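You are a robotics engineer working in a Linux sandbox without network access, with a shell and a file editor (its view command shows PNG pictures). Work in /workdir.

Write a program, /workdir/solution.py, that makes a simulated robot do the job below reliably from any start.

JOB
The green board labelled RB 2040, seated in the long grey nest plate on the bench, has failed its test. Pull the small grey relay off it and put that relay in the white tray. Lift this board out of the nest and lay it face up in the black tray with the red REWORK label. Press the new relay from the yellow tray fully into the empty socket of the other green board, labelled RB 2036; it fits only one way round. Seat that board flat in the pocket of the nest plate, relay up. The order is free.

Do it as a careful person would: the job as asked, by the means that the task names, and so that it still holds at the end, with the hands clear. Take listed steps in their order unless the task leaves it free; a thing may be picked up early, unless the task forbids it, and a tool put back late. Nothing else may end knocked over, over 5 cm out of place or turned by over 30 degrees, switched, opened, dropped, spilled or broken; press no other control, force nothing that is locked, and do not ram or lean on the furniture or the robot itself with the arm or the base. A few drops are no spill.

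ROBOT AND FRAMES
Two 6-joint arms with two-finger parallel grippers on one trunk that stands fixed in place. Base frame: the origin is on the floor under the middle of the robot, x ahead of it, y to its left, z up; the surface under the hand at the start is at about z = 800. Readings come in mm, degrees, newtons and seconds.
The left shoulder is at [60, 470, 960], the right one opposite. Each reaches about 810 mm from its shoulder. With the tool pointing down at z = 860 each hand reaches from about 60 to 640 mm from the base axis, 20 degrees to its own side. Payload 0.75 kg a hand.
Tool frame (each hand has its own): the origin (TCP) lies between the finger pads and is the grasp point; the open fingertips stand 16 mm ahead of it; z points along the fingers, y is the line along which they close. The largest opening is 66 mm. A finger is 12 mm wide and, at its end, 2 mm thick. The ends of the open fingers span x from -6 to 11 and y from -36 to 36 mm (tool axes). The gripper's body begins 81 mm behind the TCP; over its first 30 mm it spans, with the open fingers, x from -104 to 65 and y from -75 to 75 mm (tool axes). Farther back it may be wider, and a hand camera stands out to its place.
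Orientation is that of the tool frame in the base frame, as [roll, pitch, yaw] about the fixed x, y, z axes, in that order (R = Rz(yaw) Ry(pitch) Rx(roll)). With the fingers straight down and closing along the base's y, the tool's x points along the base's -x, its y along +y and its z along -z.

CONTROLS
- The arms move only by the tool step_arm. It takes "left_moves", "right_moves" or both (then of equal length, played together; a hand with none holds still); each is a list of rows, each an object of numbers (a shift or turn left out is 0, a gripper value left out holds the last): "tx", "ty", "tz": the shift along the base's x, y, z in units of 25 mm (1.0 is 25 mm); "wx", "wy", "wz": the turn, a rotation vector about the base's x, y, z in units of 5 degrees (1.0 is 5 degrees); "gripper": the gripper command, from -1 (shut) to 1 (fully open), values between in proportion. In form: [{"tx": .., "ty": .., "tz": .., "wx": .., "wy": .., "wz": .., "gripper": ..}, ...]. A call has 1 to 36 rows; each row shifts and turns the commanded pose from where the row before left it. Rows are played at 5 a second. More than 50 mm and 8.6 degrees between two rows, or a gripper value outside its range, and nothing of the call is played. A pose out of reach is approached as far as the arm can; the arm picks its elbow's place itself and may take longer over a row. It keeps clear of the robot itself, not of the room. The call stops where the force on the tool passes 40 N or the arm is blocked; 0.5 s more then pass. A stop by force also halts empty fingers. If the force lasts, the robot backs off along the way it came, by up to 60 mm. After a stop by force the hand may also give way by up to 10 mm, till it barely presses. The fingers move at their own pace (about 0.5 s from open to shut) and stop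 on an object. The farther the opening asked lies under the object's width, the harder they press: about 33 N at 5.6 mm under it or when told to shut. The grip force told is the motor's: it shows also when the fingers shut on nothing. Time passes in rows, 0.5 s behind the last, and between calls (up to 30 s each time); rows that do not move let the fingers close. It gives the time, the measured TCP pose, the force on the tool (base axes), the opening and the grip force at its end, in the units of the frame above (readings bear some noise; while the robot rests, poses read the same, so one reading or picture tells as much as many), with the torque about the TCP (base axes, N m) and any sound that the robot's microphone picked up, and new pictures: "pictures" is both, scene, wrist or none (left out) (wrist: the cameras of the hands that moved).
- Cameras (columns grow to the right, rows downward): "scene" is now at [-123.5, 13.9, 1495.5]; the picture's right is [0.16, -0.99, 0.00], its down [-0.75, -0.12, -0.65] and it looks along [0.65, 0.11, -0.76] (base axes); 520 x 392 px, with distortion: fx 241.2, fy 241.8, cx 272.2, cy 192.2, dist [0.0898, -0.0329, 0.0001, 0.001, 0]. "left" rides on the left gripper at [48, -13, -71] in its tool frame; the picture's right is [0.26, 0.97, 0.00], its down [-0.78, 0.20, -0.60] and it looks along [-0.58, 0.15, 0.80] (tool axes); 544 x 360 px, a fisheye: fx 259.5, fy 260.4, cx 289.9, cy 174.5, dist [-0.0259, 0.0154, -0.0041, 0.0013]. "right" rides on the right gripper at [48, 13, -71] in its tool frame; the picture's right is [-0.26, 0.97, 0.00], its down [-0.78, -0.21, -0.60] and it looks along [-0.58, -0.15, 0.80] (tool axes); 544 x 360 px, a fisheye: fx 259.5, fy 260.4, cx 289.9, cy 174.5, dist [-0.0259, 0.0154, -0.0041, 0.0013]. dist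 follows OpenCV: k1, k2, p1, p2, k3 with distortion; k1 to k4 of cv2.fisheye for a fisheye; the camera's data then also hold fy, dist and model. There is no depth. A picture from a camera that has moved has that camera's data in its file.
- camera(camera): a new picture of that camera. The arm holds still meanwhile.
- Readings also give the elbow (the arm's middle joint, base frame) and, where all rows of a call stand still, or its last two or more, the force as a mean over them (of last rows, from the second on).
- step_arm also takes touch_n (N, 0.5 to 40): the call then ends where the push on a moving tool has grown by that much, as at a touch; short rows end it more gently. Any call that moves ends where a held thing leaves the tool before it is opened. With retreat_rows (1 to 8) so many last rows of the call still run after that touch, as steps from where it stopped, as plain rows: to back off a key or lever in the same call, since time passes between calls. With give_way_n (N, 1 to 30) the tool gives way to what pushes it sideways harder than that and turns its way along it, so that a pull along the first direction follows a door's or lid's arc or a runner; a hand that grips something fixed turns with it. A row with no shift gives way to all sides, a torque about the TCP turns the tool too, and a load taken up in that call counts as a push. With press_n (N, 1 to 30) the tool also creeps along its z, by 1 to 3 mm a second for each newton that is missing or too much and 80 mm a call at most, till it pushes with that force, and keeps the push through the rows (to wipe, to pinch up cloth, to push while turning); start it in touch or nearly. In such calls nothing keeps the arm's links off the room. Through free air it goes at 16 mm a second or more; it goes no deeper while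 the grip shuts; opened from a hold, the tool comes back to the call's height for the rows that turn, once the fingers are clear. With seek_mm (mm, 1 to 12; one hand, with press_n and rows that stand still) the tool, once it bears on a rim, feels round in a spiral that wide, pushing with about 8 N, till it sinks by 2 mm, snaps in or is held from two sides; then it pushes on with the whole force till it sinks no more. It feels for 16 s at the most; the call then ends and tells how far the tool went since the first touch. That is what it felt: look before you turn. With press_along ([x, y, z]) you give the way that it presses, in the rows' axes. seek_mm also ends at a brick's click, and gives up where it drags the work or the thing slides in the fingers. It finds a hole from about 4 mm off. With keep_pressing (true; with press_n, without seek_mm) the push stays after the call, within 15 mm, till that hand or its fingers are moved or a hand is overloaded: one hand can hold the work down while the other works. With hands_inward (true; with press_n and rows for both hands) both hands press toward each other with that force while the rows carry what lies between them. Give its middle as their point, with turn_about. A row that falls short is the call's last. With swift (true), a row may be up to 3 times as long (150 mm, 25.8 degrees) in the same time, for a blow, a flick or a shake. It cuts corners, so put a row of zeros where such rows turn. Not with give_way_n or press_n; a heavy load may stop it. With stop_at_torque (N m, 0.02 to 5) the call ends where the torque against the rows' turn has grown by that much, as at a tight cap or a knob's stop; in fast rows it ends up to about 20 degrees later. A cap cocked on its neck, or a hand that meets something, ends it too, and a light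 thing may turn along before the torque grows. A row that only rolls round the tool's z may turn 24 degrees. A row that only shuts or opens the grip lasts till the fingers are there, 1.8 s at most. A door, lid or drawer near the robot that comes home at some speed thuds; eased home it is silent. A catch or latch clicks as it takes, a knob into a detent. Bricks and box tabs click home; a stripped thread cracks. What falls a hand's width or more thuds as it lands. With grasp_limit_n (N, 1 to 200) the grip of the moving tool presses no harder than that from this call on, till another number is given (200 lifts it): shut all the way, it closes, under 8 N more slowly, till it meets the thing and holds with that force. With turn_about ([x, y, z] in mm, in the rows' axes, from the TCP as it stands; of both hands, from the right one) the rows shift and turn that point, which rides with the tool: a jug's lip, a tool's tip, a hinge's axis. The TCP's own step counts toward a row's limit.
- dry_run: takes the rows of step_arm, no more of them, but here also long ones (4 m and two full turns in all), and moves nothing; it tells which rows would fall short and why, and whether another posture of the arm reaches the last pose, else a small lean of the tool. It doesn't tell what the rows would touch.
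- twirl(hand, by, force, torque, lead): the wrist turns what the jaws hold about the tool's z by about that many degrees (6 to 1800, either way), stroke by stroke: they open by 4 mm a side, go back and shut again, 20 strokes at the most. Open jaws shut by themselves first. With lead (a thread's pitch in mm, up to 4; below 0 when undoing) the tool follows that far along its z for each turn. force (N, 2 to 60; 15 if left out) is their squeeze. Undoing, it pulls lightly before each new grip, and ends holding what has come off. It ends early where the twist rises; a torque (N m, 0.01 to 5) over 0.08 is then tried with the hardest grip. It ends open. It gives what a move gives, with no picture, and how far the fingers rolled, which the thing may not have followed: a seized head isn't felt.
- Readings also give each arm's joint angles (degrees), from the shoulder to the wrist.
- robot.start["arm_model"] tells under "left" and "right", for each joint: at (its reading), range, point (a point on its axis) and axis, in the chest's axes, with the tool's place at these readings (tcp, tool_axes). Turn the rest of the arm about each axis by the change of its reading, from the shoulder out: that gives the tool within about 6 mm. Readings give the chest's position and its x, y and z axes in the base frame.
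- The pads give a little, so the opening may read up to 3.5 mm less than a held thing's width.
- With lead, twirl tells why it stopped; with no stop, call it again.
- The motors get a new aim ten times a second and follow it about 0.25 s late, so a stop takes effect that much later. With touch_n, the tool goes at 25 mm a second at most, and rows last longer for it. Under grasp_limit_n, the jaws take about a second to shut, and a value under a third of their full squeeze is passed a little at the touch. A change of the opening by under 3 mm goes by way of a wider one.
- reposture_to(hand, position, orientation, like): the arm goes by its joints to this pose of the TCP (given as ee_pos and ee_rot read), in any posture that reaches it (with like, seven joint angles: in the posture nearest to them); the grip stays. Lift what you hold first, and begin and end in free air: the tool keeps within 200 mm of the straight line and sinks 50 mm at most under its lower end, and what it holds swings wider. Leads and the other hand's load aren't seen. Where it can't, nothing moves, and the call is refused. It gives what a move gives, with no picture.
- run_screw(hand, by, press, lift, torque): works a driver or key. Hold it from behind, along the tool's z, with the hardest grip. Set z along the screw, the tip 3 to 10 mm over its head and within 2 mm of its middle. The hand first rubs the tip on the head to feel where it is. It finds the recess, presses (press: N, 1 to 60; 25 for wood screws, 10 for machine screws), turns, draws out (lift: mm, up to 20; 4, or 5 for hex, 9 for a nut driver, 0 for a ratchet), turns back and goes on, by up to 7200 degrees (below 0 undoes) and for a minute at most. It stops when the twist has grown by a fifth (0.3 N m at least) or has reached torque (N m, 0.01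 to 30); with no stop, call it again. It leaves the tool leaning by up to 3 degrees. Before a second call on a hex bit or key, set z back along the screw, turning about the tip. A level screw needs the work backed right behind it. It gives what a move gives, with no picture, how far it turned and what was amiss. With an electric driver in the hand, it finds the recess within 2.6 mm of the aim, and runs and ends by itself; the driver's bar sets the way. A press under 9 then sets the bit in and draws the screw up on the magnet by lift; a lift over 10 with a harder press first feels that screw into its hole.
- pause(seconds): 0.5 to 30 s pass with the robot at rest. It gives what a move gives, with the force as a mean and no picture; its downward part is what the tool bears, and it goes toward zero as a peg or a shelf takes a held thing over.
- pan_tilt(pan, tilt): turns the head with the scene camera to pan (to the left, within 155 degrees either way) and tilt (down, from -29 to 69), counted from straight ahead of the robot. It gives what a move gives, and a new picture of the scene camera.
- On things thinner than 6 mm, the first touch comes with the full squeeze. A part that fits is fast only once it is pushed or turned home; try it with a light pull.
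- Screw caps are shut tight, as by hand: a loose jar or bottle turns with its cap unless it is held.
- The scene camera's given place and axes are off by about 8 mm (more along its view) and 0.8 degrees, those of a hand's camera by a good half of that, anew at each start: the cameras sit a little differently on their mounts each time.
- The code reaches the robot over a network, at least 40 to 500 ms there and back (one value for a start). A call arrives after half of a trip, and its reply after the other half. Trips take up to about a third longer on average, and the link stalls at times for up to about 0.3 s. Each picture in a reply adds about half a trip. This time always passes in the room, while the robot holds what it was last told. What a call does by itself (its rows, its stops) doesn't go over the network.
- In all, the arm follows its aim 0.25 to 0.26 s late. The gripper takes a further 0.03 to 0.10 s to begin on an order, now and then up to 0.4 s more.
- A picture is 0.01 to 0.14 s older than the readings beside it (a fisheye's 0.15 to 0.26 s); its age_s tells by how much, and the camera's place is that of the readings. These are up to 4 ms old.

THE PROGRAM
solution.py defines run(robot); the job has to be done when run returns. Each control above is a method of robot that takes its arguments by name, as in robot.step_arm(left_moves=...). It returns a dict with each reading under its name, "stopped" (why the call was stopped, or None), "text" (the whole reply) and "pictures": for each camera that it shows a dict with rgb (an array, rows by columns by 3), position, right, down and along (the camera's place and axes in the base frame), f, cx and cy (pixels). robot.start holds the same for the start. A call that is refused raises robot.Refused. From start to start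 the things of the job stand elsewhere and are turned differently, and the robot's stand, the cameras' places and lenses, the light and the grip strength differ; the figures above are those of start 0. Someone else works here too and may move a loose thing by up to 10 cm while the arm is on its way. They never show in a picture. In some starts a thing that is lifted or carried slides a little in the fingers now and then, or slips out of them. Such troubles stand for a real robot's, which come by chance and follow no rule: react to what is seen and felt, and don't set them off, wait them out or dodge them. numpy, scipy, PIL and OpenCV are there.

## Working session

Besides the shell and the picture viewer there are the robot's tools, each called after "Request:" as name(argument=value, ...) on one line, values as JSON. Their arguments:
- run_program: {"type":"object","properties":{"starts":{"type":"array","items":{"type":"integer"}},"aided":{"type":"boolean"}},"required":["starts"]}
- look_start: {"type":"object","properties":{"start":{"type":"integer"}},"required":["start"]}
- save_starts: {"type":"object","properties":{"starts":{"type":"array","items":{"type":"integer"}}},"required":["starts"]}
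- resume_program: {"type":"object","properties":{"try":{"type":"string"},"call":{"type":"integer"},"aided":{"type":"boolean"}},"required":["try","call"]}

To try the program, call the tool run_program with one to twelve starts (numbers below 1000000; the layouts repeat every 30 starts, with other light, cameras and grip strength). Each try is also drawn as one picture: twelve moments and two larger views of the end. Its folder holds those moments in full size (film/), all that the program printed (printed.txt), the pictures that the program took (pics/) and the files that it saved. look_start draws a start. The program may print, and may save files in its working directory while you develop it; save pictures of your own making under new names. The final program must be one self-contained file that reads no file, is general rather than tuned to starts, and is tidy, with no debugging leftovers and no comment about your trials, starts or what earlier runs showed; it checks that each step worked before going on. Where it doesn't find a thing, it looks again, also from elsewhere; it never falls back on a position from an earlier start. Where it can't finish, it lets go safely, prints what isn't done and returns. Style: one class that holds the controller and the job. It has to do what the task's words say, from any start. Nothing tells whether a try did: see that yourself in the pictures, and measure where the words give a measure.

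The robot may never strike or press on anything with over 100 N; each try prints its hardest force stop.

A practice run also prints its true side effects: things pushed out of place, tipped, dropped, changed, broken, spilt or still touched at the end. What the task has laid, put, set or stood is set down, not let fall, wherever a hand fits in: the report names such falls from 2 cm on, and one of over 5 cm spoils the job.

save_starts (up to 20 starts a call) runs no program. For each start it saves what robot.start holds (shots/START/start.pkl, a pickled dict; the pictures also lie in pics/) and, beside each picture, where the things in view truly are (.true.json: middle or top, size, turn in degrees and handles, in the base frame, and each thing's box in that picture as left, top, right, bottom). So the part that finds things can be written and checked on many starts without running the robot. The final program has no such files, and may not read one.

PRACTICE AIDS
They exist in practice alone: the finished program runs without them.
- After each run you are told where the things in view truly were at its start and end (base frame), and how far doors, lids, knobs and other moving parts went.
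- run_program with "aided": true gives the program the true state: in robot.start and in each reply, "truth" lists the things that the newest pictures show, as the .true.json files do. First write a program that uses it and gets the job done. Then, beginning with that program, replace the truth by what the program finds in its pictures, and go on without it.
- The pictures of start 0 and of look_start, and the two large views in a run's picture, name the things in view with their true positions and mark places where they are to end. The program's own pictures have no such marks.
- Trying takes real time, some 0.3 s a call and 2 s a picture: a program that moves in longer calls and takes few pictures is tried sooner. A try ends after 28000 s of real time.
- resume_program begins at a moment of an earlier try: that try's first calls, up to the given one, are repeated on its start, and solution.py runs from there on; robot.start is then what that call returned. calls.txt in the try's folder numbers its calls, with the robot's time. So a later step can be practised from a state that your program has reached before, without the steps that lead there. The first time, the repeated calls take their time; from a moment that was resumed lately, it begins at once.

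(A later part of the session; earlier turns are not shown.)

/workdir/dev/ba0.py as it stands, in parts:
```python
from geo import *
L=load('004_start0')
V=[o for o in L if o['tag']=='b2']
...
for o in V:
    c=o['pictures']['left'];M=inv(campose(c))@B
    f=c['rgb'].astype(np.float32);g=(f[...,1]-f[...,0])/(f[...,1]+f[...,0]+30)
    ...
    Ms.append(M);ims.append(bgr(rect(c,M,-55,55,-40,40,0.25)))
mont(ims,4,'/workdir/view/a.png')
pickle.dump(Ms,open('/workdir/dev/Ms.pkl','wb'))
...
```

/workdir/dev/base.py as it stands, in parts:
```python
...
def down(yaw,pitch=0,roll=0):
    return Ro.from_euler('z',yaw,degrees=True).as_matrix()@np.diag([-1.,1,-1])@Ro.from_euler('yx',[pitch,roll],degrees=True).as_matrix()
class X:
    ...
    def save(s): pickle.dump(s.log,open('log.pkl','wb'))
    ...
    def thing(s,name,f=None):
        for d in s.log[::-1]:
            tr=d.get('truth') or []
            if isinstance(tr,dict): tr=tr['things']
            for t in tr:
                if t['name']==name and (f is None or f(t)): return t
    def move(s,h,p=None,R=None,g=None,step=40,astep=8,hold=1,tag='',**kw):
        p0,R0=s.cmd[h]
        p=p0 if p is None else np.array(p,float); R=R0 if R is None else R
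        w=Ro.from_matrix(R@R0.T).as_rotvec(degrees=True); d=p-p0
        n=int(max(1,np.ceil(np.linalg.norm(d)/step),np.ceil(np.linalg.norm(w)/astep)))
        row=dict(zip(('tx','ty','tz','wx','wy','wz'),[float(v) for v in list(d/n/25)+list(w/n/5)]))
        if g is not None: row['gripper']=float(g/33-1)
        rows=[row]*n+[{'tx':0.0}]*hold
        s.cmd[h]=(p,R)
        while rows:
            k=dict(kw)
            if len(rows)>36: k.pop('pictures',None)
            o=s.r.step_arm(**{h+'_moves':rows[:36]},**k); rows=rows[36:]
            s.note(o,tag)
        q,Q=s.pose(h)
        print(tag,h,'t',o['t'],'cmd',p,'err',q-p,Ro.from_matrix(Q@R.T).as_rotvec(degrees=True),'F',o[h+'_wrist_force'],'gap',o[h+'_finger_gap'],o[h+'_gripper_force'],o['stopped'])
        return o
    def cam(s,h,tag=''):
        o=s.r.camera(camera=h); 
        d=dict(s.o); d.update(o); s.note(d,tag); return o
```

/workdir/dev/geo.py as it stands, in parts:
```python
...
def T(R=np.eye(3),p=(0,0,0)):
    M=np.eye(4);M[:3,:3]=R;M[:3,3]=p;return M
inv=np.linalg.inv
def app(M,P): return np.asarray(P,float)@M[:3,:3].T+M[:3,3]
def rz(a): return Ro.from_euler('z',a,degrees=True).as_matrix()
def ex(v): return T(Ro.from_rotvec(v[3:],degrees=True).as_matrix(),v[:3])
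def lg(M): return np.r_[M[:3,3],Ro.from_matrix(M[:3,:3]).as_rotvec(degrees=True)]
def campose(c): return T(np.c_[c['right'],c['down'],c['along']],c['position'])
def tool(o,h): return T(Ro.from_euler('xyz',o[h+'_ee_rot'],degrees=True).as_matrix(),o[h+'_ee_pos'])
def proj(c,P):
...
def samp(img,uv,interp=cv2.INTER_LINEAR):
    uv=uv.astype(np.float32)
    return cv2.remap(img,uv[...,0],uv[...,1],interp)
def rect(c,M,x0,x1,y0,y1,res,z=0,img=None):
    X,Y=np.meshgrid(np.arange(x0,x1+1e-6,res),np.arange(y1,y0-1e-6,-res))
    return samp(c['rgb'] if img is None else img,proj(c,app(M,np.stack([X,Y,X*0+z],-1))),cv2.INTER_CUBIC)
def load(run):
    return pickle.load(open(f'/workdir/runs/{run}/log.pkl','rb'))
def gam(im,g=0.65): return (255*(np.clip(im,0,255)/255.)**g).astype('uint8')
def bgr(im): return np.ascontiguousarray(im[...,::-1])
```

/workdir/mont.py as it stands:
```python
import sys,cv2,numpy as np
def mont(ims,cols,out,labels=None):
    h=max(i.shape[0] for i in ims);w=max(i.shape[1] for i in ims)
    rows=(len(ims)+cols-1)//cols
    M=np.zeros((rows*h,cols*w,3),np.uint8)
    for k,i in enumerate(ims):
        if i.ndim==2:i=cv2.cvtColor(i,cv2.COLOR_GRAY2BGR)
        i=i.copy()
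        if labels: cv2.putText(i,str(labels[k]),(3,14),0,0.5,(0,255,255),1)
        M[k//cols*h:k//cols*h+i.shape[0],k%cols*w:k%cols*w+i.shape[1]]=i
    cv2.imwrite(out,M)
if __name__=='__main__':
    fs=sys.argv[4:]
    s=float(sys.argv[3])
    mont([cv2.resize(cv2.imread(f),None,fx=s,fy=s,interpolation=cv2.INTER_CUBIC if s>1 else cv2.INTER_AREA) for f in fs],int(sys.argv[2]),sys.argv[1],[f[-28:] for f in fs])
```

View /workdir/view/b.png

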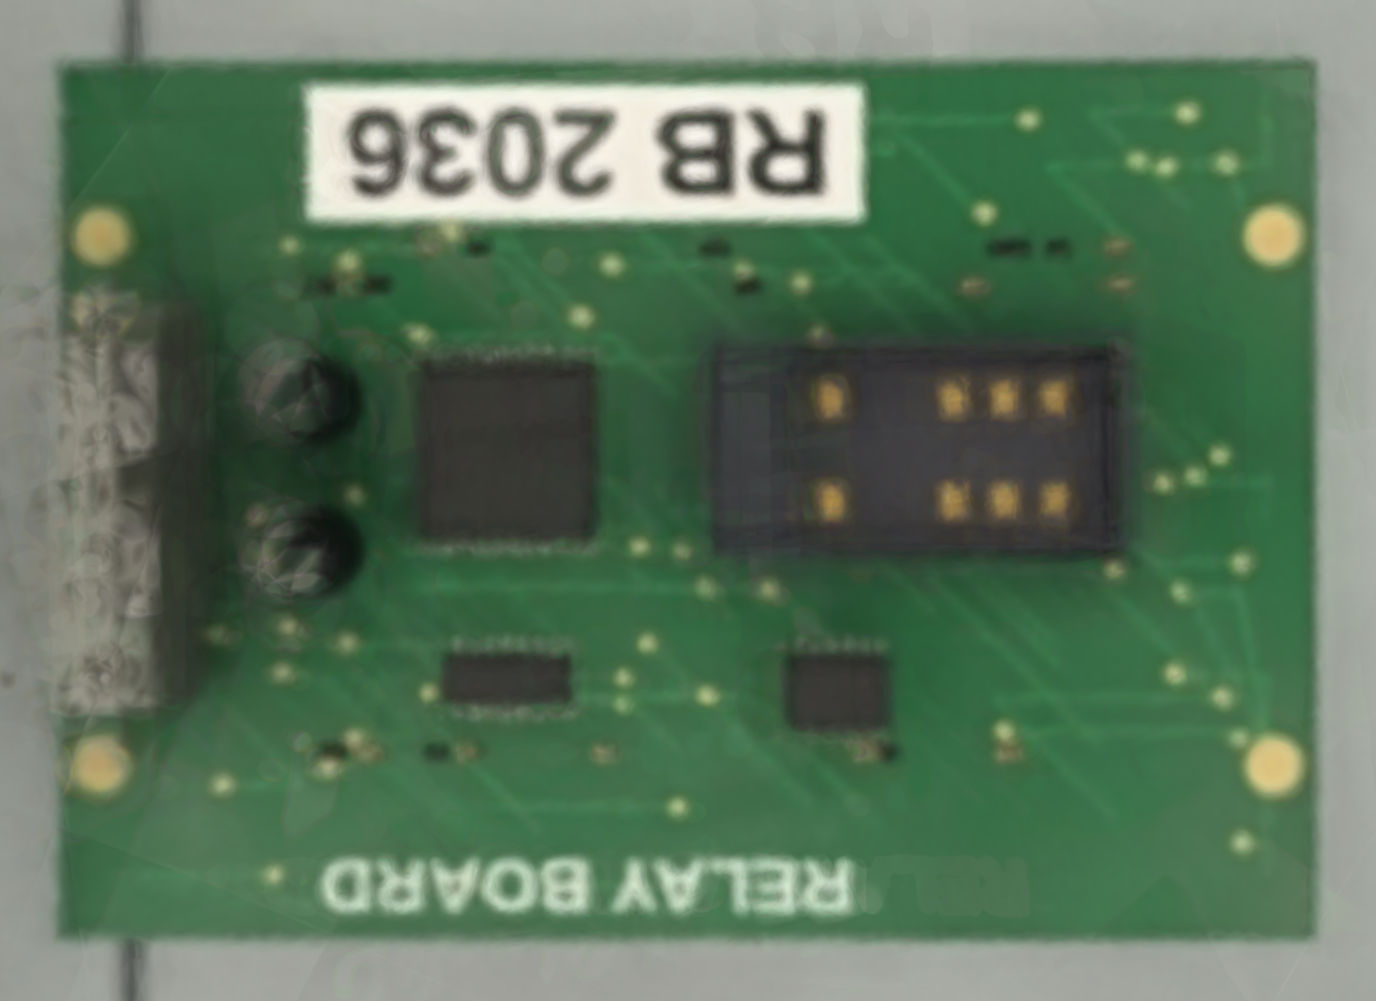

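```bash
cd /workdir/dev; cat > ba1.py <<'E'
from geo import *
L=load('004_start0')
V=[o for o in L if o['tag']=='b2'];Ms=pickle.load(open('Ms.pkl','rb'))
px=[(1028,120),(1186,113),(1137,160),(1165,167),(1226,163),(984,213),(290,245),(611,265),(800,282),(581,316),(1219,456),(1194,476),(1163,483),(1241,562),(1180,591),(1175,673),(1221,696),(1241,843),(1114,570),(768,590),(706,587),(681,551),(640,546),(647,643),(623,677),(623,705),(707,695),(677,806),(273,875),(222,784),(282,672),(347,643),(353,494),(428,692),(1004,731),(348,262),(418,334),(288,627),(1239,738)]
D=np.array([(x*.08-55,40-y*.08,0) for x,y in px])
def blobs(c):
    f=c['rgb'].astype(np.float32);y=np.log(f[...,0]+0.5*f[...,1]+20)
    r=cv2.GaussianBlur(y,(0,0),1.0)-cv2.GaussianBlur(y,(0,0),2.0)
    m=(r==cv2.dilate(r,np.ones((3,3))))&(r>0.015);m[:2]=m[-2:]=0;m[:,:2]=m[:,-2:]=0
    j,i=np.nonzero(m)
    dx=(r[j,i+1]-r[j,i-1])/2;dy=(r[j+1,i]-r[j-1,i])/2;xx=r[j,i+1]+r[j,i-1]-2*r[j,i];yy=r[j+1,i]+r[j-1,i]-2*r[j,i];xy=(r[j+1,i+1]+r[j-1,i-1]-r[j+1,i-1]-r[j-1,i+1])/4
    det=xx*yy-xy*xy;ok=det>0.16*(xx+yy)**2
    return np.c_[i-(yy*dx-xy*dy)/det,j-(xx*dy-xy*dx)/det][ok]
from scipy.spatial import cKDTree
C=[o['pictures']['left'] for o in V];Bl=[blobs(c) for c in C]
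Ms[3]=inv(campose(C[3]))@campose(C[4])@Ms[4]
rng=np.random.default_rng(0)
for k,c in enumerate(C):
    tr=cKDTree(Bl[k]);best=(-1,)
    for it in range(150):
        M=Ms[k]@ex(rng.normal(size=6)*[2,2,1,1.5,1.5,1]*(it>0))
        for w in (5,3,1.5):
            d,i=tr.query(proj(c,app(M,D)));ok=d<w
            if ok.sum()<6:break
            M=M@ex(least_squares(lambda v:(proj(c,app(M@ex(v),D[ok]))-Bl[k][i[ok]]).ravel(),np.zeros(6),loss='cauchy',f_scale=w/3,max_nfev=6).x)
        n=(tr.query(proj(c,app(M,D)))[0]<.6).sum()
        if n>best[0]:best=(n,M)
        if n>23:break
    Ms[k]=best[1];print(k,best[0],it)
for free in (0,0,1):
    obs=[]
    for k,c in enumerate(C):
        d,i=cKDTree(Bl[k]).query(proj(c,app(Ms[k],D)));ok=d<1;obs.append((np.nonzero(ok)[0],Bl[k][i[ok]]))
    n=len(C)
    def res(v):
        dD=v[6*n:-4].reshape(-1,2);DD=D+np.c_[dD,0*dD[:,0]];cc=dict(C[0]);cc['f']+=v[-4];cc['fy']+=v[-3];cc['cx']+=v[-2];cc['cy']+=v[-1]
        return np.concatenate([(proj(cc,app(Ms[k]@ex(v[6*k:6*k+6]),DD[obs[k][0]]))-obs[k][1]).ravel() for k in range(n)]+[dD.ravel()*.2,v[-4:]*(0.01 if free else 100)])
    r=least_squares(res,np.zeros(6*n+2*len(D)+4),loss='cauchy',f_scale=.15,max_nfev=15);v=r.x
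    print(np.median(abs(r.fun)),r.cost,v[-4:])
    if not free:
        D[:,:2]+=v[6*n:-4].reshape(-1,2);Ms=[Ms[k]@ex(v[6*k:6*k+6]) for k in range(n)]
cnt=np.zeros(len(D));e=np.zeros(len(D))
for k in range(n):
    cnt[obs[k][0]]+=1;e[obs[k][0]]+=np.linalg.norm(proj(C[k],app(Ms[k],D[obs[k][0]]))-obs[k][1],axis=1)
print(np.c_[D[:,:2],cnt,e/cnt])
B=T(rz(90),[289,305,801.6])
for c,M in zip(C,Ms):print(lg(campose(c)@M@inv(B)@T(p=B[:3,3]))-np.r_[B[:3,3],0,0,0])
pickle.dump((Ms,D),open('Ms2.pkl','wb'))
med=np.median([rect(c,M,-55,55,-40,40,0.1) for c,M in zip(C,Ms)],0)
g=med.mean(2)
def edge(p,x0,dx,a,b):
    d=abs(ndi.gaussian_filter1d(p,2,order=1));x=x0+dx*np.arange(len(p));m=(x>a)&(x<b);w=d[m]**6;return (w*x[m]).sum()/w.sum()
print('edges',edge(g[700:740].mean(0),-55,.1,-52,-48),edge(g[350:550].mean(0),-55,.1,48,52),edge(g[:,750:950].mean(1),40,-.1,33,37),edge(g[:,750:950].mean(1),40,-.1,-37,-33))
print('label',edge(g[90:160].mean(0),-55,.1,-32,-29),edge(g[90:160].mean(0),-55,.1,13,16),edge(g[:,260:680].mean(1),40,-.1,32.3,34.2),edge(g[:,260:680].mean(1),40,-.1,21,23.5))
E
time python3 ba1.py
```

```text
0 35 0
1 36 0
2 36 3
3 35 4
4 36 0
5 39 0
6 38 0
7 37 0
8 39 0
9 39 0
10 39 0
11 38 0
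12 29 15
13 36 0
0.05158745547448973 3.5841090558424993 [ 0. -0.  0.  0.]
0.05155994803328667 3.578073278203981 [ 0. -0.  0.  0.]
0.051214093049878784 3.509390102227135 [1.02 0.9  1.09 0.55]
[[ 27.32  30.46  14.     0.09]
 [ 39.92  30.94  14.     0.11]
 [ 35.97  27.16  14.     0.1 ]
 [ 38.31  26.61  14.     0.13]
 [ 43.01  26.94  14.     0.12]
 [ 23.81  22.99  14.     0.15]
 [-31.89  20.41  14.     0.12]
 [ -6.07  18.84  14.     0.12]
 [  9.09  17.49  13.     0.08]
 [ -8.48  14.71  14.     0.1 ]
 [ 42.51   3.55  14.     0.09]
 [ 40.51   1.91  12.     0.08]
 [ 37.97   1.39  14.     0.17]
 [ 44.17  -5.01  14.     0.09]
 [ 39.37  -7.34  14.     0.15]
 [ 38.94 -13.84  14.     0.09]
 [ 42.71 -15.74  14.     0.1 ]
 [ 44.26 -27.34  13.     0.08]
 [ 34.12  -5.57  10.     0.15]
 [  6.5   -7.11  13.     0.15]
 [  1.39  -6.95  14.     0.2 ]
 [ -0.37  -3.97  13.     0.16]
 [ -3.79  -3.64  14.     0.13]
 [ -3.2  -11.41  14.     0.1 ]
 [ -5.11 -14.17  14.     0.17]
 [ -5.16 -16.33  13.     0.13]
 [  1.6  -15.61  14.     0.11]
 [ -0.8  -24.6   14.     0.13]
 [-33.19 -30.    14.     0.12]
 [-37.29 -22.79  12.     0.05]
 [-32.48 -13.8   13.     0.15]
 [-27.29 -11.45  14.     0.21]
 [-26.74   0.29  12.     0.18]
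 [-20.74 -15.45  13.     0.21]
 [ 25.32 -18.47  14.     0.14]
 [-27.21  19.12  11.     0.15]
 [-21.53  13.2   14.     0.12]
 [-31.99 -10.15  11.     0.19]
 [ 43.95 -18.97   9.     0.09]]
[ 0.44 -5.52  4.54 -1.18 -1.4   2.32]
[ 1.45 -5.33  4.36 -1.08 -1.42  2.35]
[ 1.75 -4.58  4.16 -0.96 -1.64  2.25]
[ 1.51 -3.28  4.24 -0.9  -1.31  2.29]
[-0.77 -4.77  4.63 -1.08 -1.42  2.31]
[-0.73 -3.6   4.7  -1.02 -1.38  2.34]
[-0.09 -2.54  4.28 -0.9  -1.27  2.34]
[ 0.71 -2.61  4.01 -0.89 -1.36  2.35]
[-8.47 -6.31  3.91 -2.65  0.28  1.25]
[-2.93 -8.    0.89 -1.57 -2.03  1.66]
[ 2.79 -3.02  0.84  0.5  -1.7   2.34]
[ 2.31  5.41  3.07  0.97 -0.46  2.88]
[-7.88 -8.92  3.9  -2.49  0.06  1.4 ]
[ 0.43  4.68  3.23  0.49 -0.41  2.8 ]
edges -50.30741423535586 50.156815106822094 35.11137366275841 -35.2151409896746
label -30.549323021517505 14.099088858367157 33.329182112174685 22.395603831086515
real	0m2.951s
user	0m4.503s
sys	0m0.208s
```

```bash
cd /workdir/dev; cat > ba2.py <<'E'
from geo import *
L=load('004_start0')
V=[o for o in L if o['tag']=='b2'];Ms,D=pickle.load(open('Ms2.pkl','rb'))
C=[o['pictures']['left'] for o in V]
def edge(p,x0,dx,a,b):
    d=abs(ndi.gaussian_filter1d(p,2,order=1));x=x0+dx*np.arange(len(p));m=(x>a)&(x<b);w=d[m]**6;return (w*x[m]).sum()/w.sum()
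for c,M in zip(C,Ms):
    g=rect(c,M,-55,55,-40,40,0.1).mean(2)
    print(inv(M)[:3,3],np.array([edge(g[700:740].mean(0),-55,.1,-52,-48),edge(g[350:550].mean(0),-55,.1,48,52),edge(g[:,750:950].mean(1),40,-.1,33,37),edge(g[:,750:950].mean(1),40,-.1,-37,-33)]))
ims=[];zs=(1,2,3,4,5,6,7,8)
for z in zs:
    ims.append(bgr(gam(np.mean([rect(c,M,-2,38,-8,16,0.06,z) for c,M in zip(C,Ms)],0)*2.2,1)))
mont(ims,2,'/workdir/view/a.png',zs)
ims=[];zs=(6,7,8,9,10,11)
for z in zs:
    ims.append(bgr(gam(np.median([rect(c,M,-52,-22,-22,22,0.08,z) for c,M in zip(C,Ms)],0))))
mont(ims,3,'/workdir/view/b.png',zs)
E
python3 ba2.py
```

```text
[ -6.2   55.04 116.81] [-48.13  50.36  35.5  -35.1 ]
[-39.05  33.08 114.95] [-50.44  50.34  35.59 -35.57]
[-48.63  -8.53 112.92] [   nan  50.12  34.81 -35.91]
[-27.77 -42.55 112.89] [-48.15  50.43  35.03 -35.49]
[ 33.98  42.7  111.63] [-50.24  50.24  35.25 -35.33]
[ 57.63   9.72 111.83] [-50.32  50.4   35.17 -35.36]
[ 48.44 -31.64 114.06] [-49.59  50.21  35.14 -35.27]
[ 14.33 -53.45 113.01] [-50.4   50.14  35.08 -35.46]
[ 13.35 -15.79 130.33] [-50.41  50.12  35.08 -35.19]
[ 13.12   6.51 136.94] [-49.91  50.14  35.17 -35.22]
[ -7.39   7.19 129.09] [-50.63  50.19  35.14 -35.23]
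[ -9.97  -8.97 128.34] [-50.75  50.1   35.14 -35.16]
[-2.96 87.16 85.21] [-50.19  50.11  36.11 -35.15]
[91.35  9.05 89.18] [-50.34  50.86  35.1  -35.33]/workdir/dev/ba2.py:6: RuntimeWarning: invalid value encountered in scalar divide
  d=abs(ndi.gaussian_filter1d(p,2,order=1));x=x0+dx*np.arange(len(p));m=(x>a)&(x<b);w=d[m]**6;return (w*x[m]).sum()/w.sum()
```

View /workdir/view/a.png

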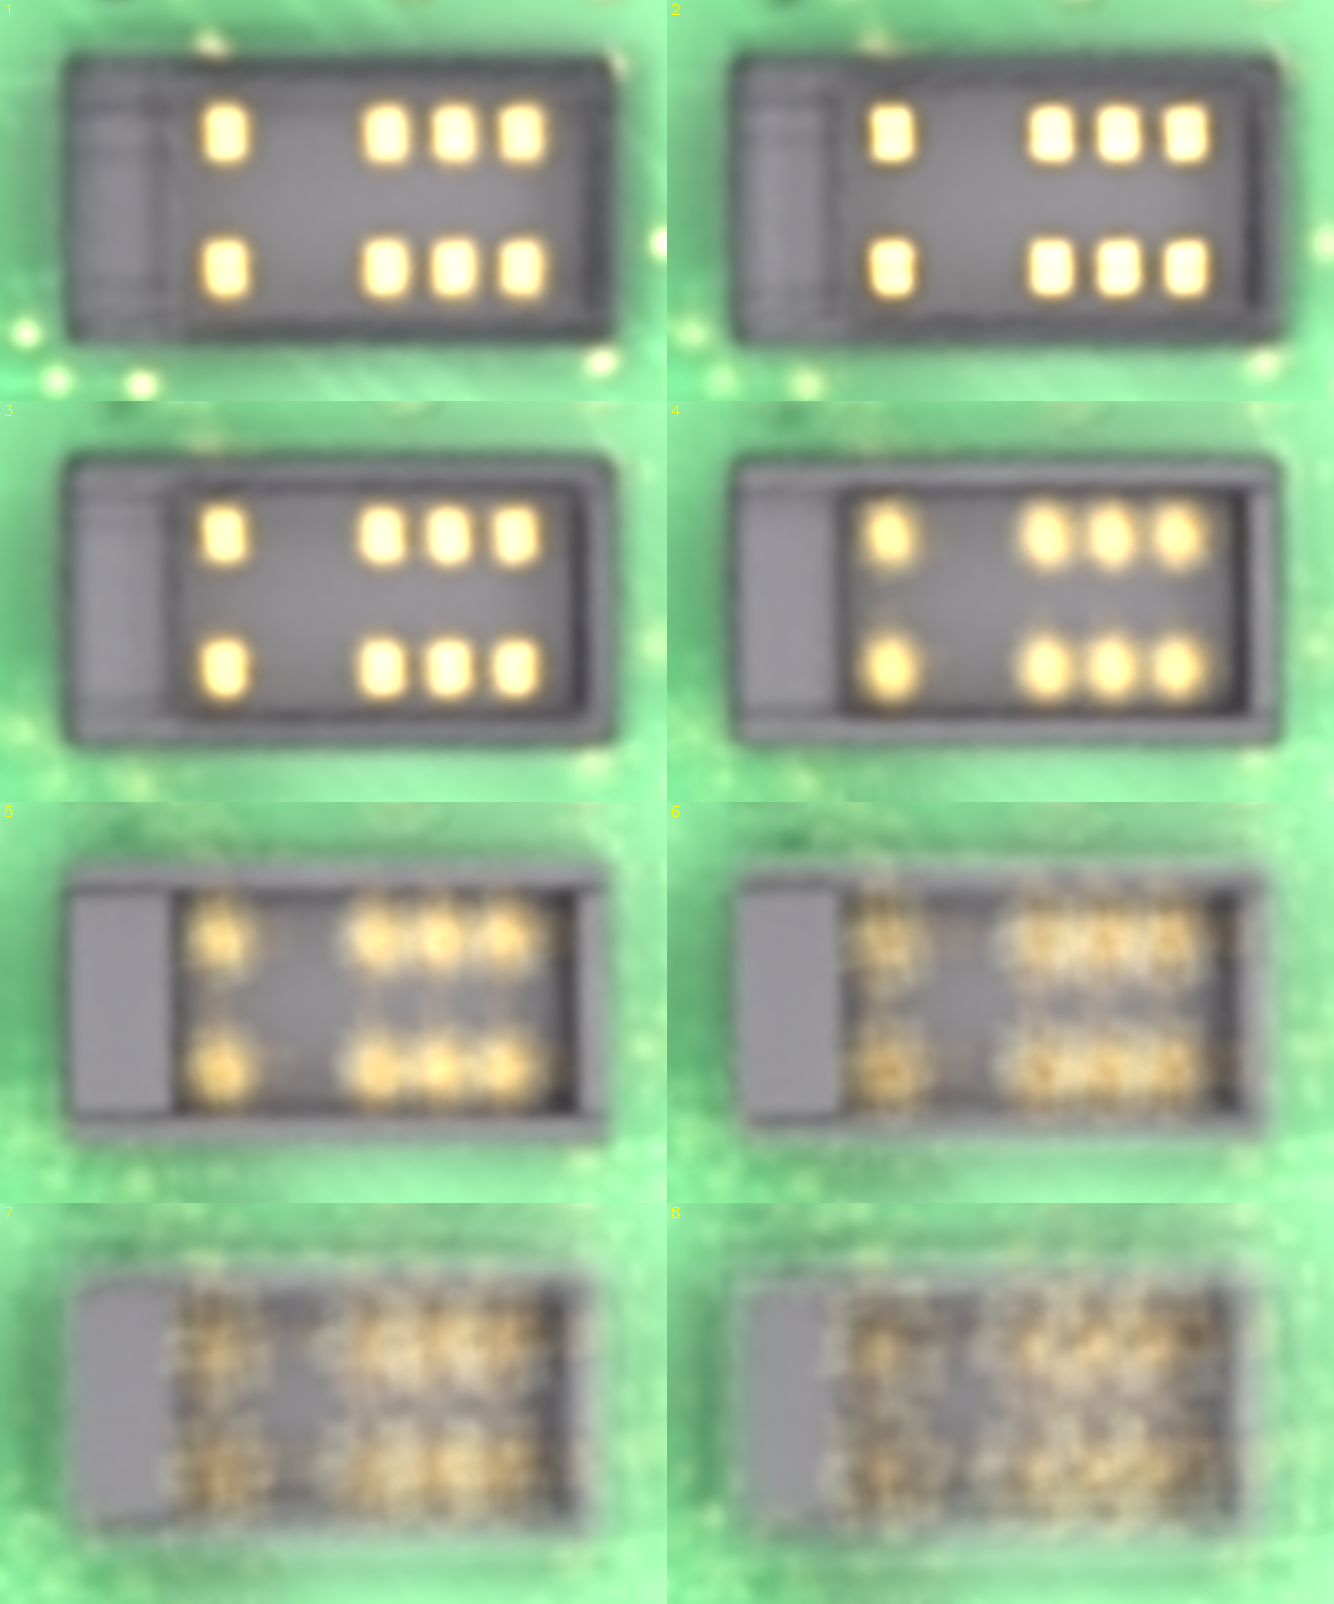

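View /workdir/view/b.png

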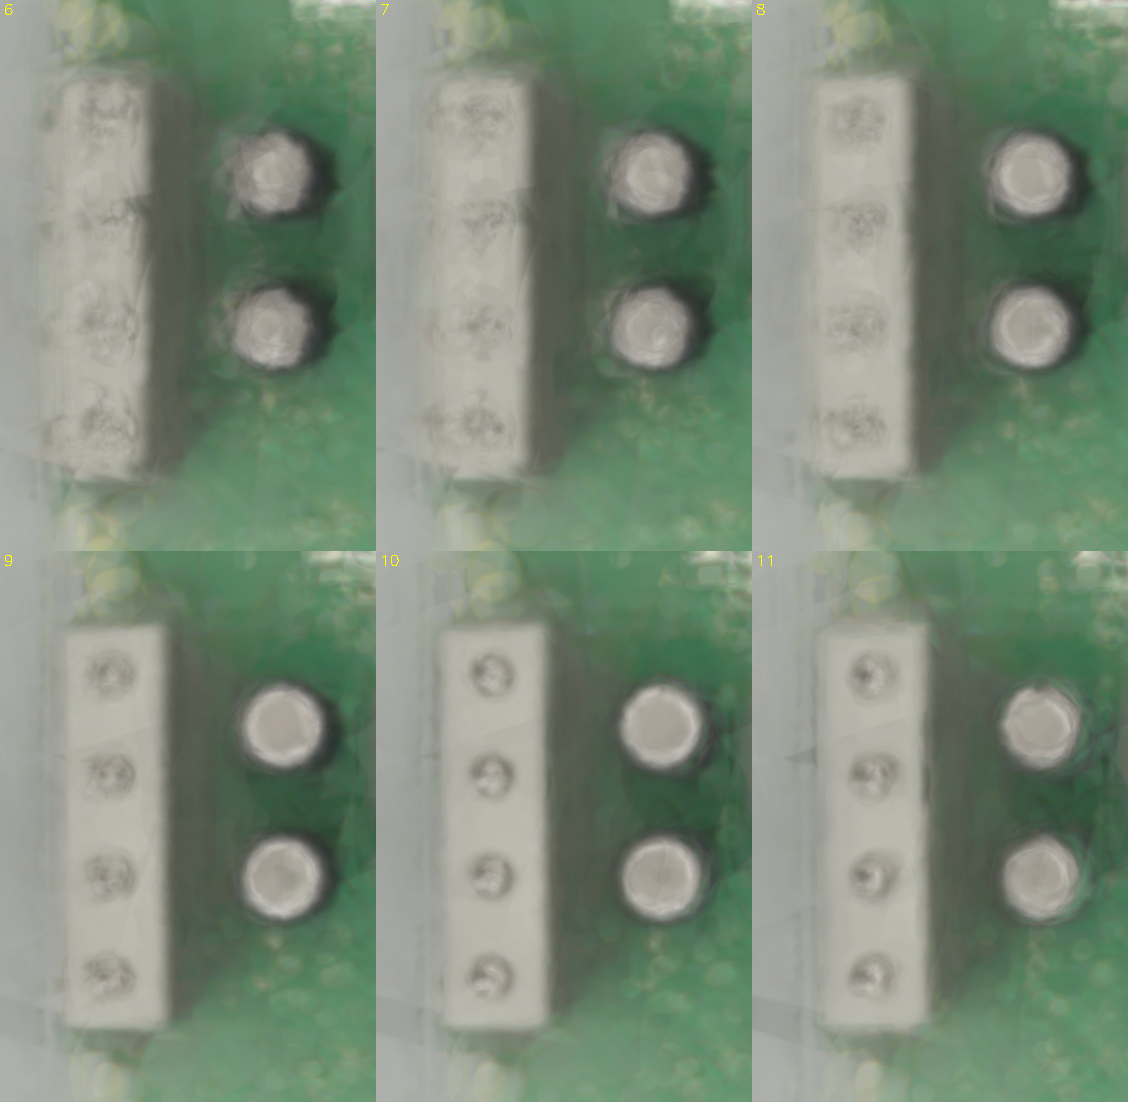

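```bash
cd /workdir/dev; cat > fing.py <<'E'
from geo import *
from scipy.sparse import lil_matrix
def nominal(h):
    A=[]
    for s in range(20):
        d=pickle.load(open(f'/workdir/shots/{s}/start.pkl','rb'));A.append(inv(tool(d,h))@campose(d['pictures'][h]))
    A=np.array(A);return T(Ro.from_matrix(A[:,:3,:3]).mean().as_matrix(),A[:,:3,3].mean(0))
NOM={h:nominal(h) for h in('left','right')}
for h in NOM: print(np.round(NOM[h],4).tolist())
def model(m,gap,cy):
    xa,y0,th,sa,sb,so=m;P=[];Tn=[];N=[]
    for sg in(1,-1):
        y=gap/2+y0;vis=y>sg*cy+2;hid=y<sg*cy-2
        def add(p,d,ts,n):
            for t in ts:P.append((np.array(p)+t*np.array(d))*[1,sg,1]);Tn.append(np.array(d)*[1,sg,1]);N.append(np.array(n)*[1,sg,1])
        if vis:
            add((0,y,16),(1,0,0),np.linspace(-2.5,2.5,6),(0,0,1))
            add((-xa,y,16),(-sb,0,-1),np.linspace(2,44,18),(-1,0,0))
        if hid: add((xa,y,16),(sa,0,-1),np.linspace(2,30,14),(0,-1,0))
        add((xa,y+th,16),(sa,so,-1),np.linspace(2,26,14),(0,1,0))
    return np.array(P),np.array(Tn),np.array(N)
def normals(c,M,P,Tn,N):
    uv=proj(c,app(M,P));tt=proj(c,app(M,P+.1*Tn))-uv;n=np.c_[tt[:,1],-tt[:,0]];n/=np.linalg.norm(n,axis=1)[:,None]
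    return uv,n*np.sign(((proj(c,app(M,P+.1*N))-uv)*n).sum(1))[:,None]
m=np.array([4.5,0,1.5,.3,.3,.3])
views=[];Ms=[];names=[]
for s in range(20):
    d=pickle.load(open(f'/workdir/shots/{s}/start.pkl','rb'))
    for h in NOM:
        views.append((len(Ms),d['pictures'][h],66.));Ms.append(inv(NOM[h]));names.append((s,h))
for o in load('004_start0'):
    if o['tag']=='fing' and o['left_finger_gap']>3: views.append((0,o['pictures']['left'],round(o['left_finger_gap'])))
M0=[M.copy() for M in Ms]
G=np.stack(np.meshgrid(*[np.arange(-14,14.1,1)]*3),-1).reshape(-1,3)
for rep in range(2):
  for k,c,gap in views[:40]:
    g=np.log(c['rgb'].astype(np.float32).mean(2)+20);P,Tn,N=model(m,gap,0)
    uv,n=normals(c,M0[k],P,Tn,N);gb=cv2.GaussianBlur(np.minimum(g,np.log(120)),(0,0),1.5).astype(np.float32)
    U=proj(c,app(M0[k],P[None]+G[:,None]));sc=(samp(gb,U+3*n)-1.3*samp(gb,U-3*n)).mean(1)
    Ms[k]=M0[k]@T(p=G[sc.argmax()])
  for w in (7,4,2.5):
    obs=[]
    for k,c,gap in views:
        cy=inv(Ms[k])[1,3];g=c['rgb'].astype(np.float32).mean(2);P,Tn,N=model(m,gap,cy);uv,n=normals(c,Ms[k],P,Tn,N)
        s=np.arange(-w-3,w+3.1,.1);Q=uv[:,None]+s[None,:,None]*n[:,None]
        pr=ndi.gaussian_filter1d(samp(g,Q),8,axis=1,order=1)[:,30:-30]*10;i=pr.argmax(1)+30
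        obs.append((Q[np.arange(len(i)),i],n,pr.max(1)>8,cy))
    K=len(Ms)
    def res(v):
        cache={}
        out=[]
        for (k,c,gap),(q,n,ok,cy) in zip(views,obs):
            if gap not in cache: cache[gap]=model(m+v[-6:],gap,cy)[0]
            out.append(((proj(c,app(Ms[k]@ex(v[6*k:6*k+6]),cache[gap]))-q)*n).sum(1)[ok]/.3)
        out=[np.sign(r)*np.sqrt(np.log1p(r*r)) for r in out]
        out+=[lg(M0[k]@inv(Ms[k]@ex(v[6*k:6*k+6])))/[4,4,4,1.5,1.5,1.5] for k in range(K)]
        return out
    rs=res(np.zeros(6*K+6));S=lil_matrix((sum(map(len,rs)),6*K+6));i=0
    for r,k in zip(rs,[v[0] for v in views]+list(range(K))):S[i:i+len(r),6*k:6*k+6]=1;S[i:i+len(r),-6:]=1;i+=len(r)
    r=least_squares(lambda v:np.concatenate(res(v)),np.zeros(6*K+6),jac_sparsity=S,x_scale='jac',max_nfev=40,tr_options=dict(atol=1e-10,btol=1e-10));v=r.x;rs=res(v)
    m=m+v[-6:];Ms=[Ms[k]@ex(v[6*k:6*k+6]) for k in range(K)]
    print(w,np.round(m,4).tolist(),np.median(abs(r.fun))*.3)
A=np.array([np.r_[inv(Ms[k])[:3,3]-inv(M0[k])[:3,3],lg(M0[k]@inv(Ms[k]))[3:]] for k in range(K)])
for k in range(K):print(names[k],A[k],len(rs[k]),np.round(np.mean(abs(rs[k]))*.3,2))
print(A.mean(0),A.std(0));print([np.round(np.mean(abs(r))*.3,2) for r in rs[40:45]])
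ims=[]
for (k,c,gap),ob in list(zip(views,obs))[36:]:
    im=cv2.resize(bgr(gam(c['rgb'])),None,fx=2,fy=2,interpolation=cv2.INTER_CUBIC)
    for u in proj(c,app(Ms[k],model(m,gap,ob[3])[0])):cv2.circle(im,tuple(np.round(u*2+.5).astype(int).tolist()),1,(0,0,255),-1)
    ims.append(im[140:560,270:950])
mont(ims[3:],2,'/workdir/view/a.png')
E
time python3 fing.py
```

```text
[[0.2559, -0.7757, -0.5769, 48.0238], [0.9667, 0.2054, 0.1527, -12.8368], [0.0001, -0.5967, 0.8025, -70.9472], [0.0, 0.0, 0.0, 1.0]]
[[-0.2563, -0.7757, -0.5767, 47.9559], [0.9666, -0.2055, -0.1531, 12.7303], [0.0002, -0.5966, 0.8025, -70.7814], [0.0, 0.0, 0.0, 1.0]]
7 [4.9771, 0.7547, 1.3664, 0.2478, 0.1291, 0.2824] 0.12070393214863866
4 [5.284, 1.1034, 0.4652, 0.2458, 0.1563, 0.3207] 0.10779933323746475
2.5 [5.2084, 0.9318, 0.7302, 0.2501, 0.1564, 0.3068] 0.10700783783033353
7 [5.2597, 1.1732, 0.3915, 0.2469, 0.1607, 0.3107] 0.11250496411996187
4 [5.2386, 1.0098, 0.416, 0.2431, 0.1596, 0.3285] 0.11046941651812056
2.5 [5.2257, 1.0211, 0.5048, 0.2455, 0.1596, 0.3202] 0.10327459902457342
(0, 'left') [-3.15  3.38  1.91  0.62 -0.81 -0.43] 76 0.21
(0, 'right') [ 0.48 -1.37 -7.79  0.32  2.87  0.38] 64 0.13
(1, 'left') [-8.32  6.4   1.09 -1.44 -1.21 -0.82] 76 0.14
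(1, 'right') [-3.65 -7.42  3.66 -0.52  3.28 -0.02] 63 0.15
(2, 'left') [-5.15  3.7  10.89 -0.7  -1.56 -0.8 ] 48 0.15
(2, 'right') [-5.04 -2.05 -2.62 -0.59  2.77  0.4 ] 70 0.12
(3, 'left') [  5.95   4.7  -10.72   0.63  -1.1   -0.1 ] 76 0.14
(3, 'right') [-3.35 -5.47  4.25 -1.03  3.06  0.06] 63 0.15
(4, 'left') [-6.03  4.67 -4.04 -0.83 -1.41 -0.81] 72 0.06
(4, 'right') [-3.84 -6.41  3.91 -0.24  3.34 -0.09] 65 0.12
(5, 'left') [-0.78  0.79  5.76  0.17 -4.71  0.51] 68 0.1
(5, 'right') [-3.59 -4.17  2.33 -0.54  1.78  0.36] 71 0.13
(6, 'left') [-0.8   6.14 -2.52 -0.13 -1.17 -0.43] 76 0.09
(6, 'right') [-5.55 -1.75 -5.76 -0.88  2.21  0.96] 64 0.08
(7, 'left') [-1.66  5.77 -1.42 -0.06 -1.43 -0.27] 76 0.09
(7, 'right') [-7.69 -3.7  14.46 -0.55  1.    0.45] 53 0.16
(8, 'left') [-1.46 -0.82 -5.71 -0.06 -2.49 -0.69] 76 0.1
(8, 'right') [  4.65  -1.55 -10.54   0.51   2.04  -0.24] 76 0.11
(9, 'left') [ 3.3   5.17 -3.64  0.45 -1.3  -0.75] 76 0.12
(9, 'right') [-2.21 -7.35 -1.15 -0.4   2.27 -0.07] 68 0.13
(10, 'left') [ 1.28  4.22  0.57  0.38 -1.86  0.11] 73 0.15
(10, 'right') [-0.7  -2.33 -5.18  0.56  2.06  0.81] 70 0.15
(11, 'left') [-1.61  5.97 -7.82 -0.71 -0.99 -0.44] 76 0.09
(11, 'right') [ -2.39  -3.86 -10.19   0.09   1.83   0.44] 75 0.11
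(12, 'left') [ 0.98  1.93  0.16  0.54 -2.39 -0.21] 75 0.11
(12, 'right') [ 0.32 -4.25 -1.29 -0.22  3.2  -0.54] 67 0.13
(13, 'left') [-7.14  1.48  0.73 -0.34 -2.9   0.06] 67 0.13
(13, 'right') [-0.71 -1.51 -9.45 -0.27  2.5   0.95] 74 0.14
(14, 'left') [ 0.17  1.41 -6.19  0.31 -2.66  0.05] 66 0.13
(14, 'right') [-0.64 -0.98 -1.    0.27  2.36  0.48] 75 0.13
(15, 'left') [-1.37  3.34 -2.85 -0.39 -1.54 -0.07] 76 0.08
(15, 'right') [-2.85 -5.09 -4.5   0.19  2.86 -0.06] 66 0.13
(16, 'left') [ 1.59  0.88 -8.42  0.29 -2.68 -0.65] 76 0.14
(16, 'right') [-3.43 -7.23 -6.53 -0.38  1.29  0.47] 76 0.11
(17, 'left') [ 0.23  3.07 -6.52  0.04 -1.44 -0.65] 76 0.11
(17, 'right') [-0.52 -5.7   0.52  0.45  2.15  0.43] 76 0.1
(18, 'left') [-2.81  4.16 13.91 -0.38 -1.02 -0.82] 61 0.14
(18, 'right') [-2.37 -5.29  0.48 -0.45  2.13 -0.04] 71 0.12
(19, 'left') [-7.29  3.66 13.43 -0.57 -1.98 -0.49] 62 0.18
(19, 'right') [-5.65 -4.09  2.34 -0.86  1.78  0.35] 76 0.12
[-2.07 -0.29 -1.14 -0.17  0.25 -0.05] [3.18 4.3  6.43 0.51 2.23 0.5 ]
[np.float64(0.2), np.float64(0.25), np.float64(0.34), np.float64(0.36), np.float64(0.39)]
real	0m32.028s
user	0m32.071s
sys	0m0.616s
```

View /workdir/view/a.png

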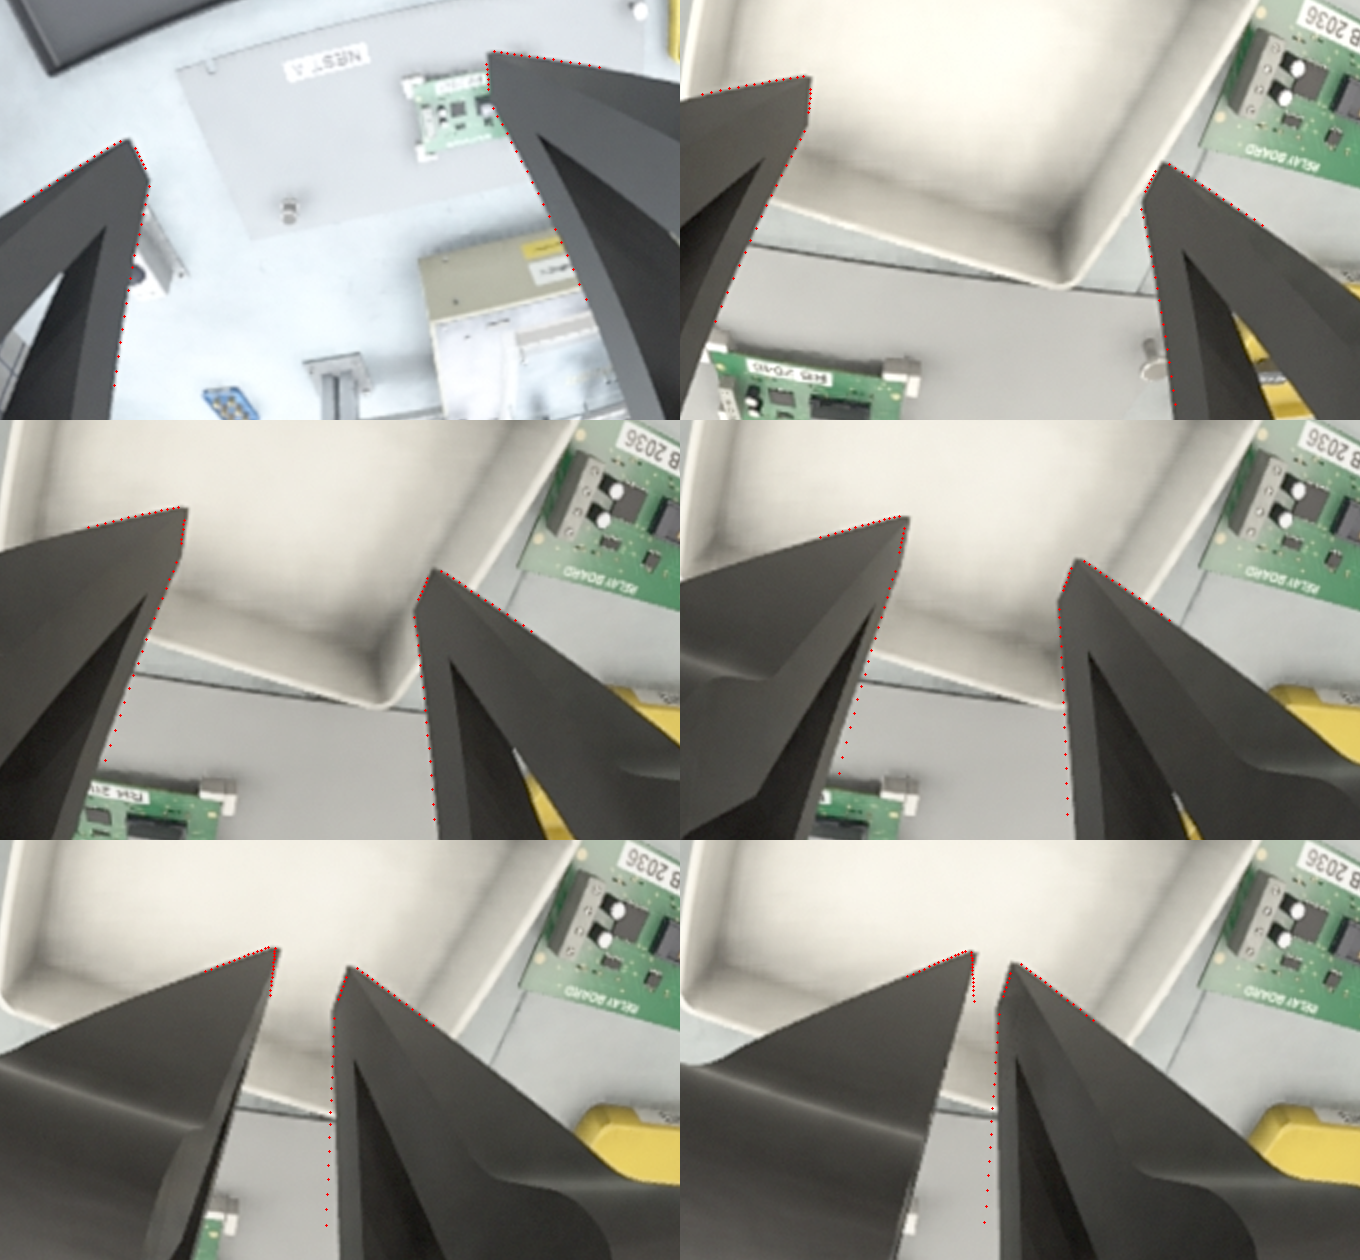

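```bash
cd /workdir; cat > dev/e3.py <<'E'
def lean(yaw,tx,ty):
    return Ro.from_rotvec([tx,ty,0],degrees=True).as_matrix()@down(yaw)
def run(robot):
    x=X(robot)
    rng=np.random.default_rng(int(robot.start['left_ee_pos'][0]*10))
    try:
        b1=np.array(x.thing('relay board')['centre'])
        x.move('right',[330,-350,1050],down(0))
        for h,sg in(('left',1),('right',-1)):
            x.move(h,[b1[0]-130,b1[1]+sg*100,930],down(0))
            for g in (66,40,20,8):
                x.move(h,g=g,hold=4);x.cam(h,'fing')
            x.move(h,g=66)
            d=b1[:2]-[60,470*sg];r=np.linalg.norm(d);d=d/r
            for i in range(10):
                t=np.clip(np.degrees(np.arcsin(np.clip((r-570)/200,-1,1))),0,30)+rng.uniform(0,15)
                R=lean(-sg*rng.uniform(-20,110),t*d[1]+rng.uniform(-8,8),-t*d[0]+rng.uniform(-8,8))
                p=b1-R[:,2]*rng.uniform(55,130)+[0,0,25]+np.r_[rng.uniform(-15,15,2),0]
                x.move(h,p,R,hold=2);x.cam(h,'b1')
            if sg>0:
                x.move(h,[330,300,1000],down(0));x.cam(h,'x')
                for i in range(8):
                    b2=np.array(x.thing('empty-socket board')['centre'])
                    R=lean(rng.uniform(-120,60),rng.uniform(-20,20),rng.uniform(-20,20))
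                    p=b2-R[:,2]*rng.uniform(45,120)+[0,0,25]+np.r_[rng.uniform(-15,15,2),0]
                    x.move(h,p,R,hold=2);x.cam(h,'b2')
            x.move(h,[330,350*sg,1050],down(0))
        x.cam('scene','scene')
    finally: x.save()
E
cat dev/base.py dev/e3.py | sed 's/^        print(tag,h/        0 and print(tag,h/' > solution.py
```

```text
(no output)
```

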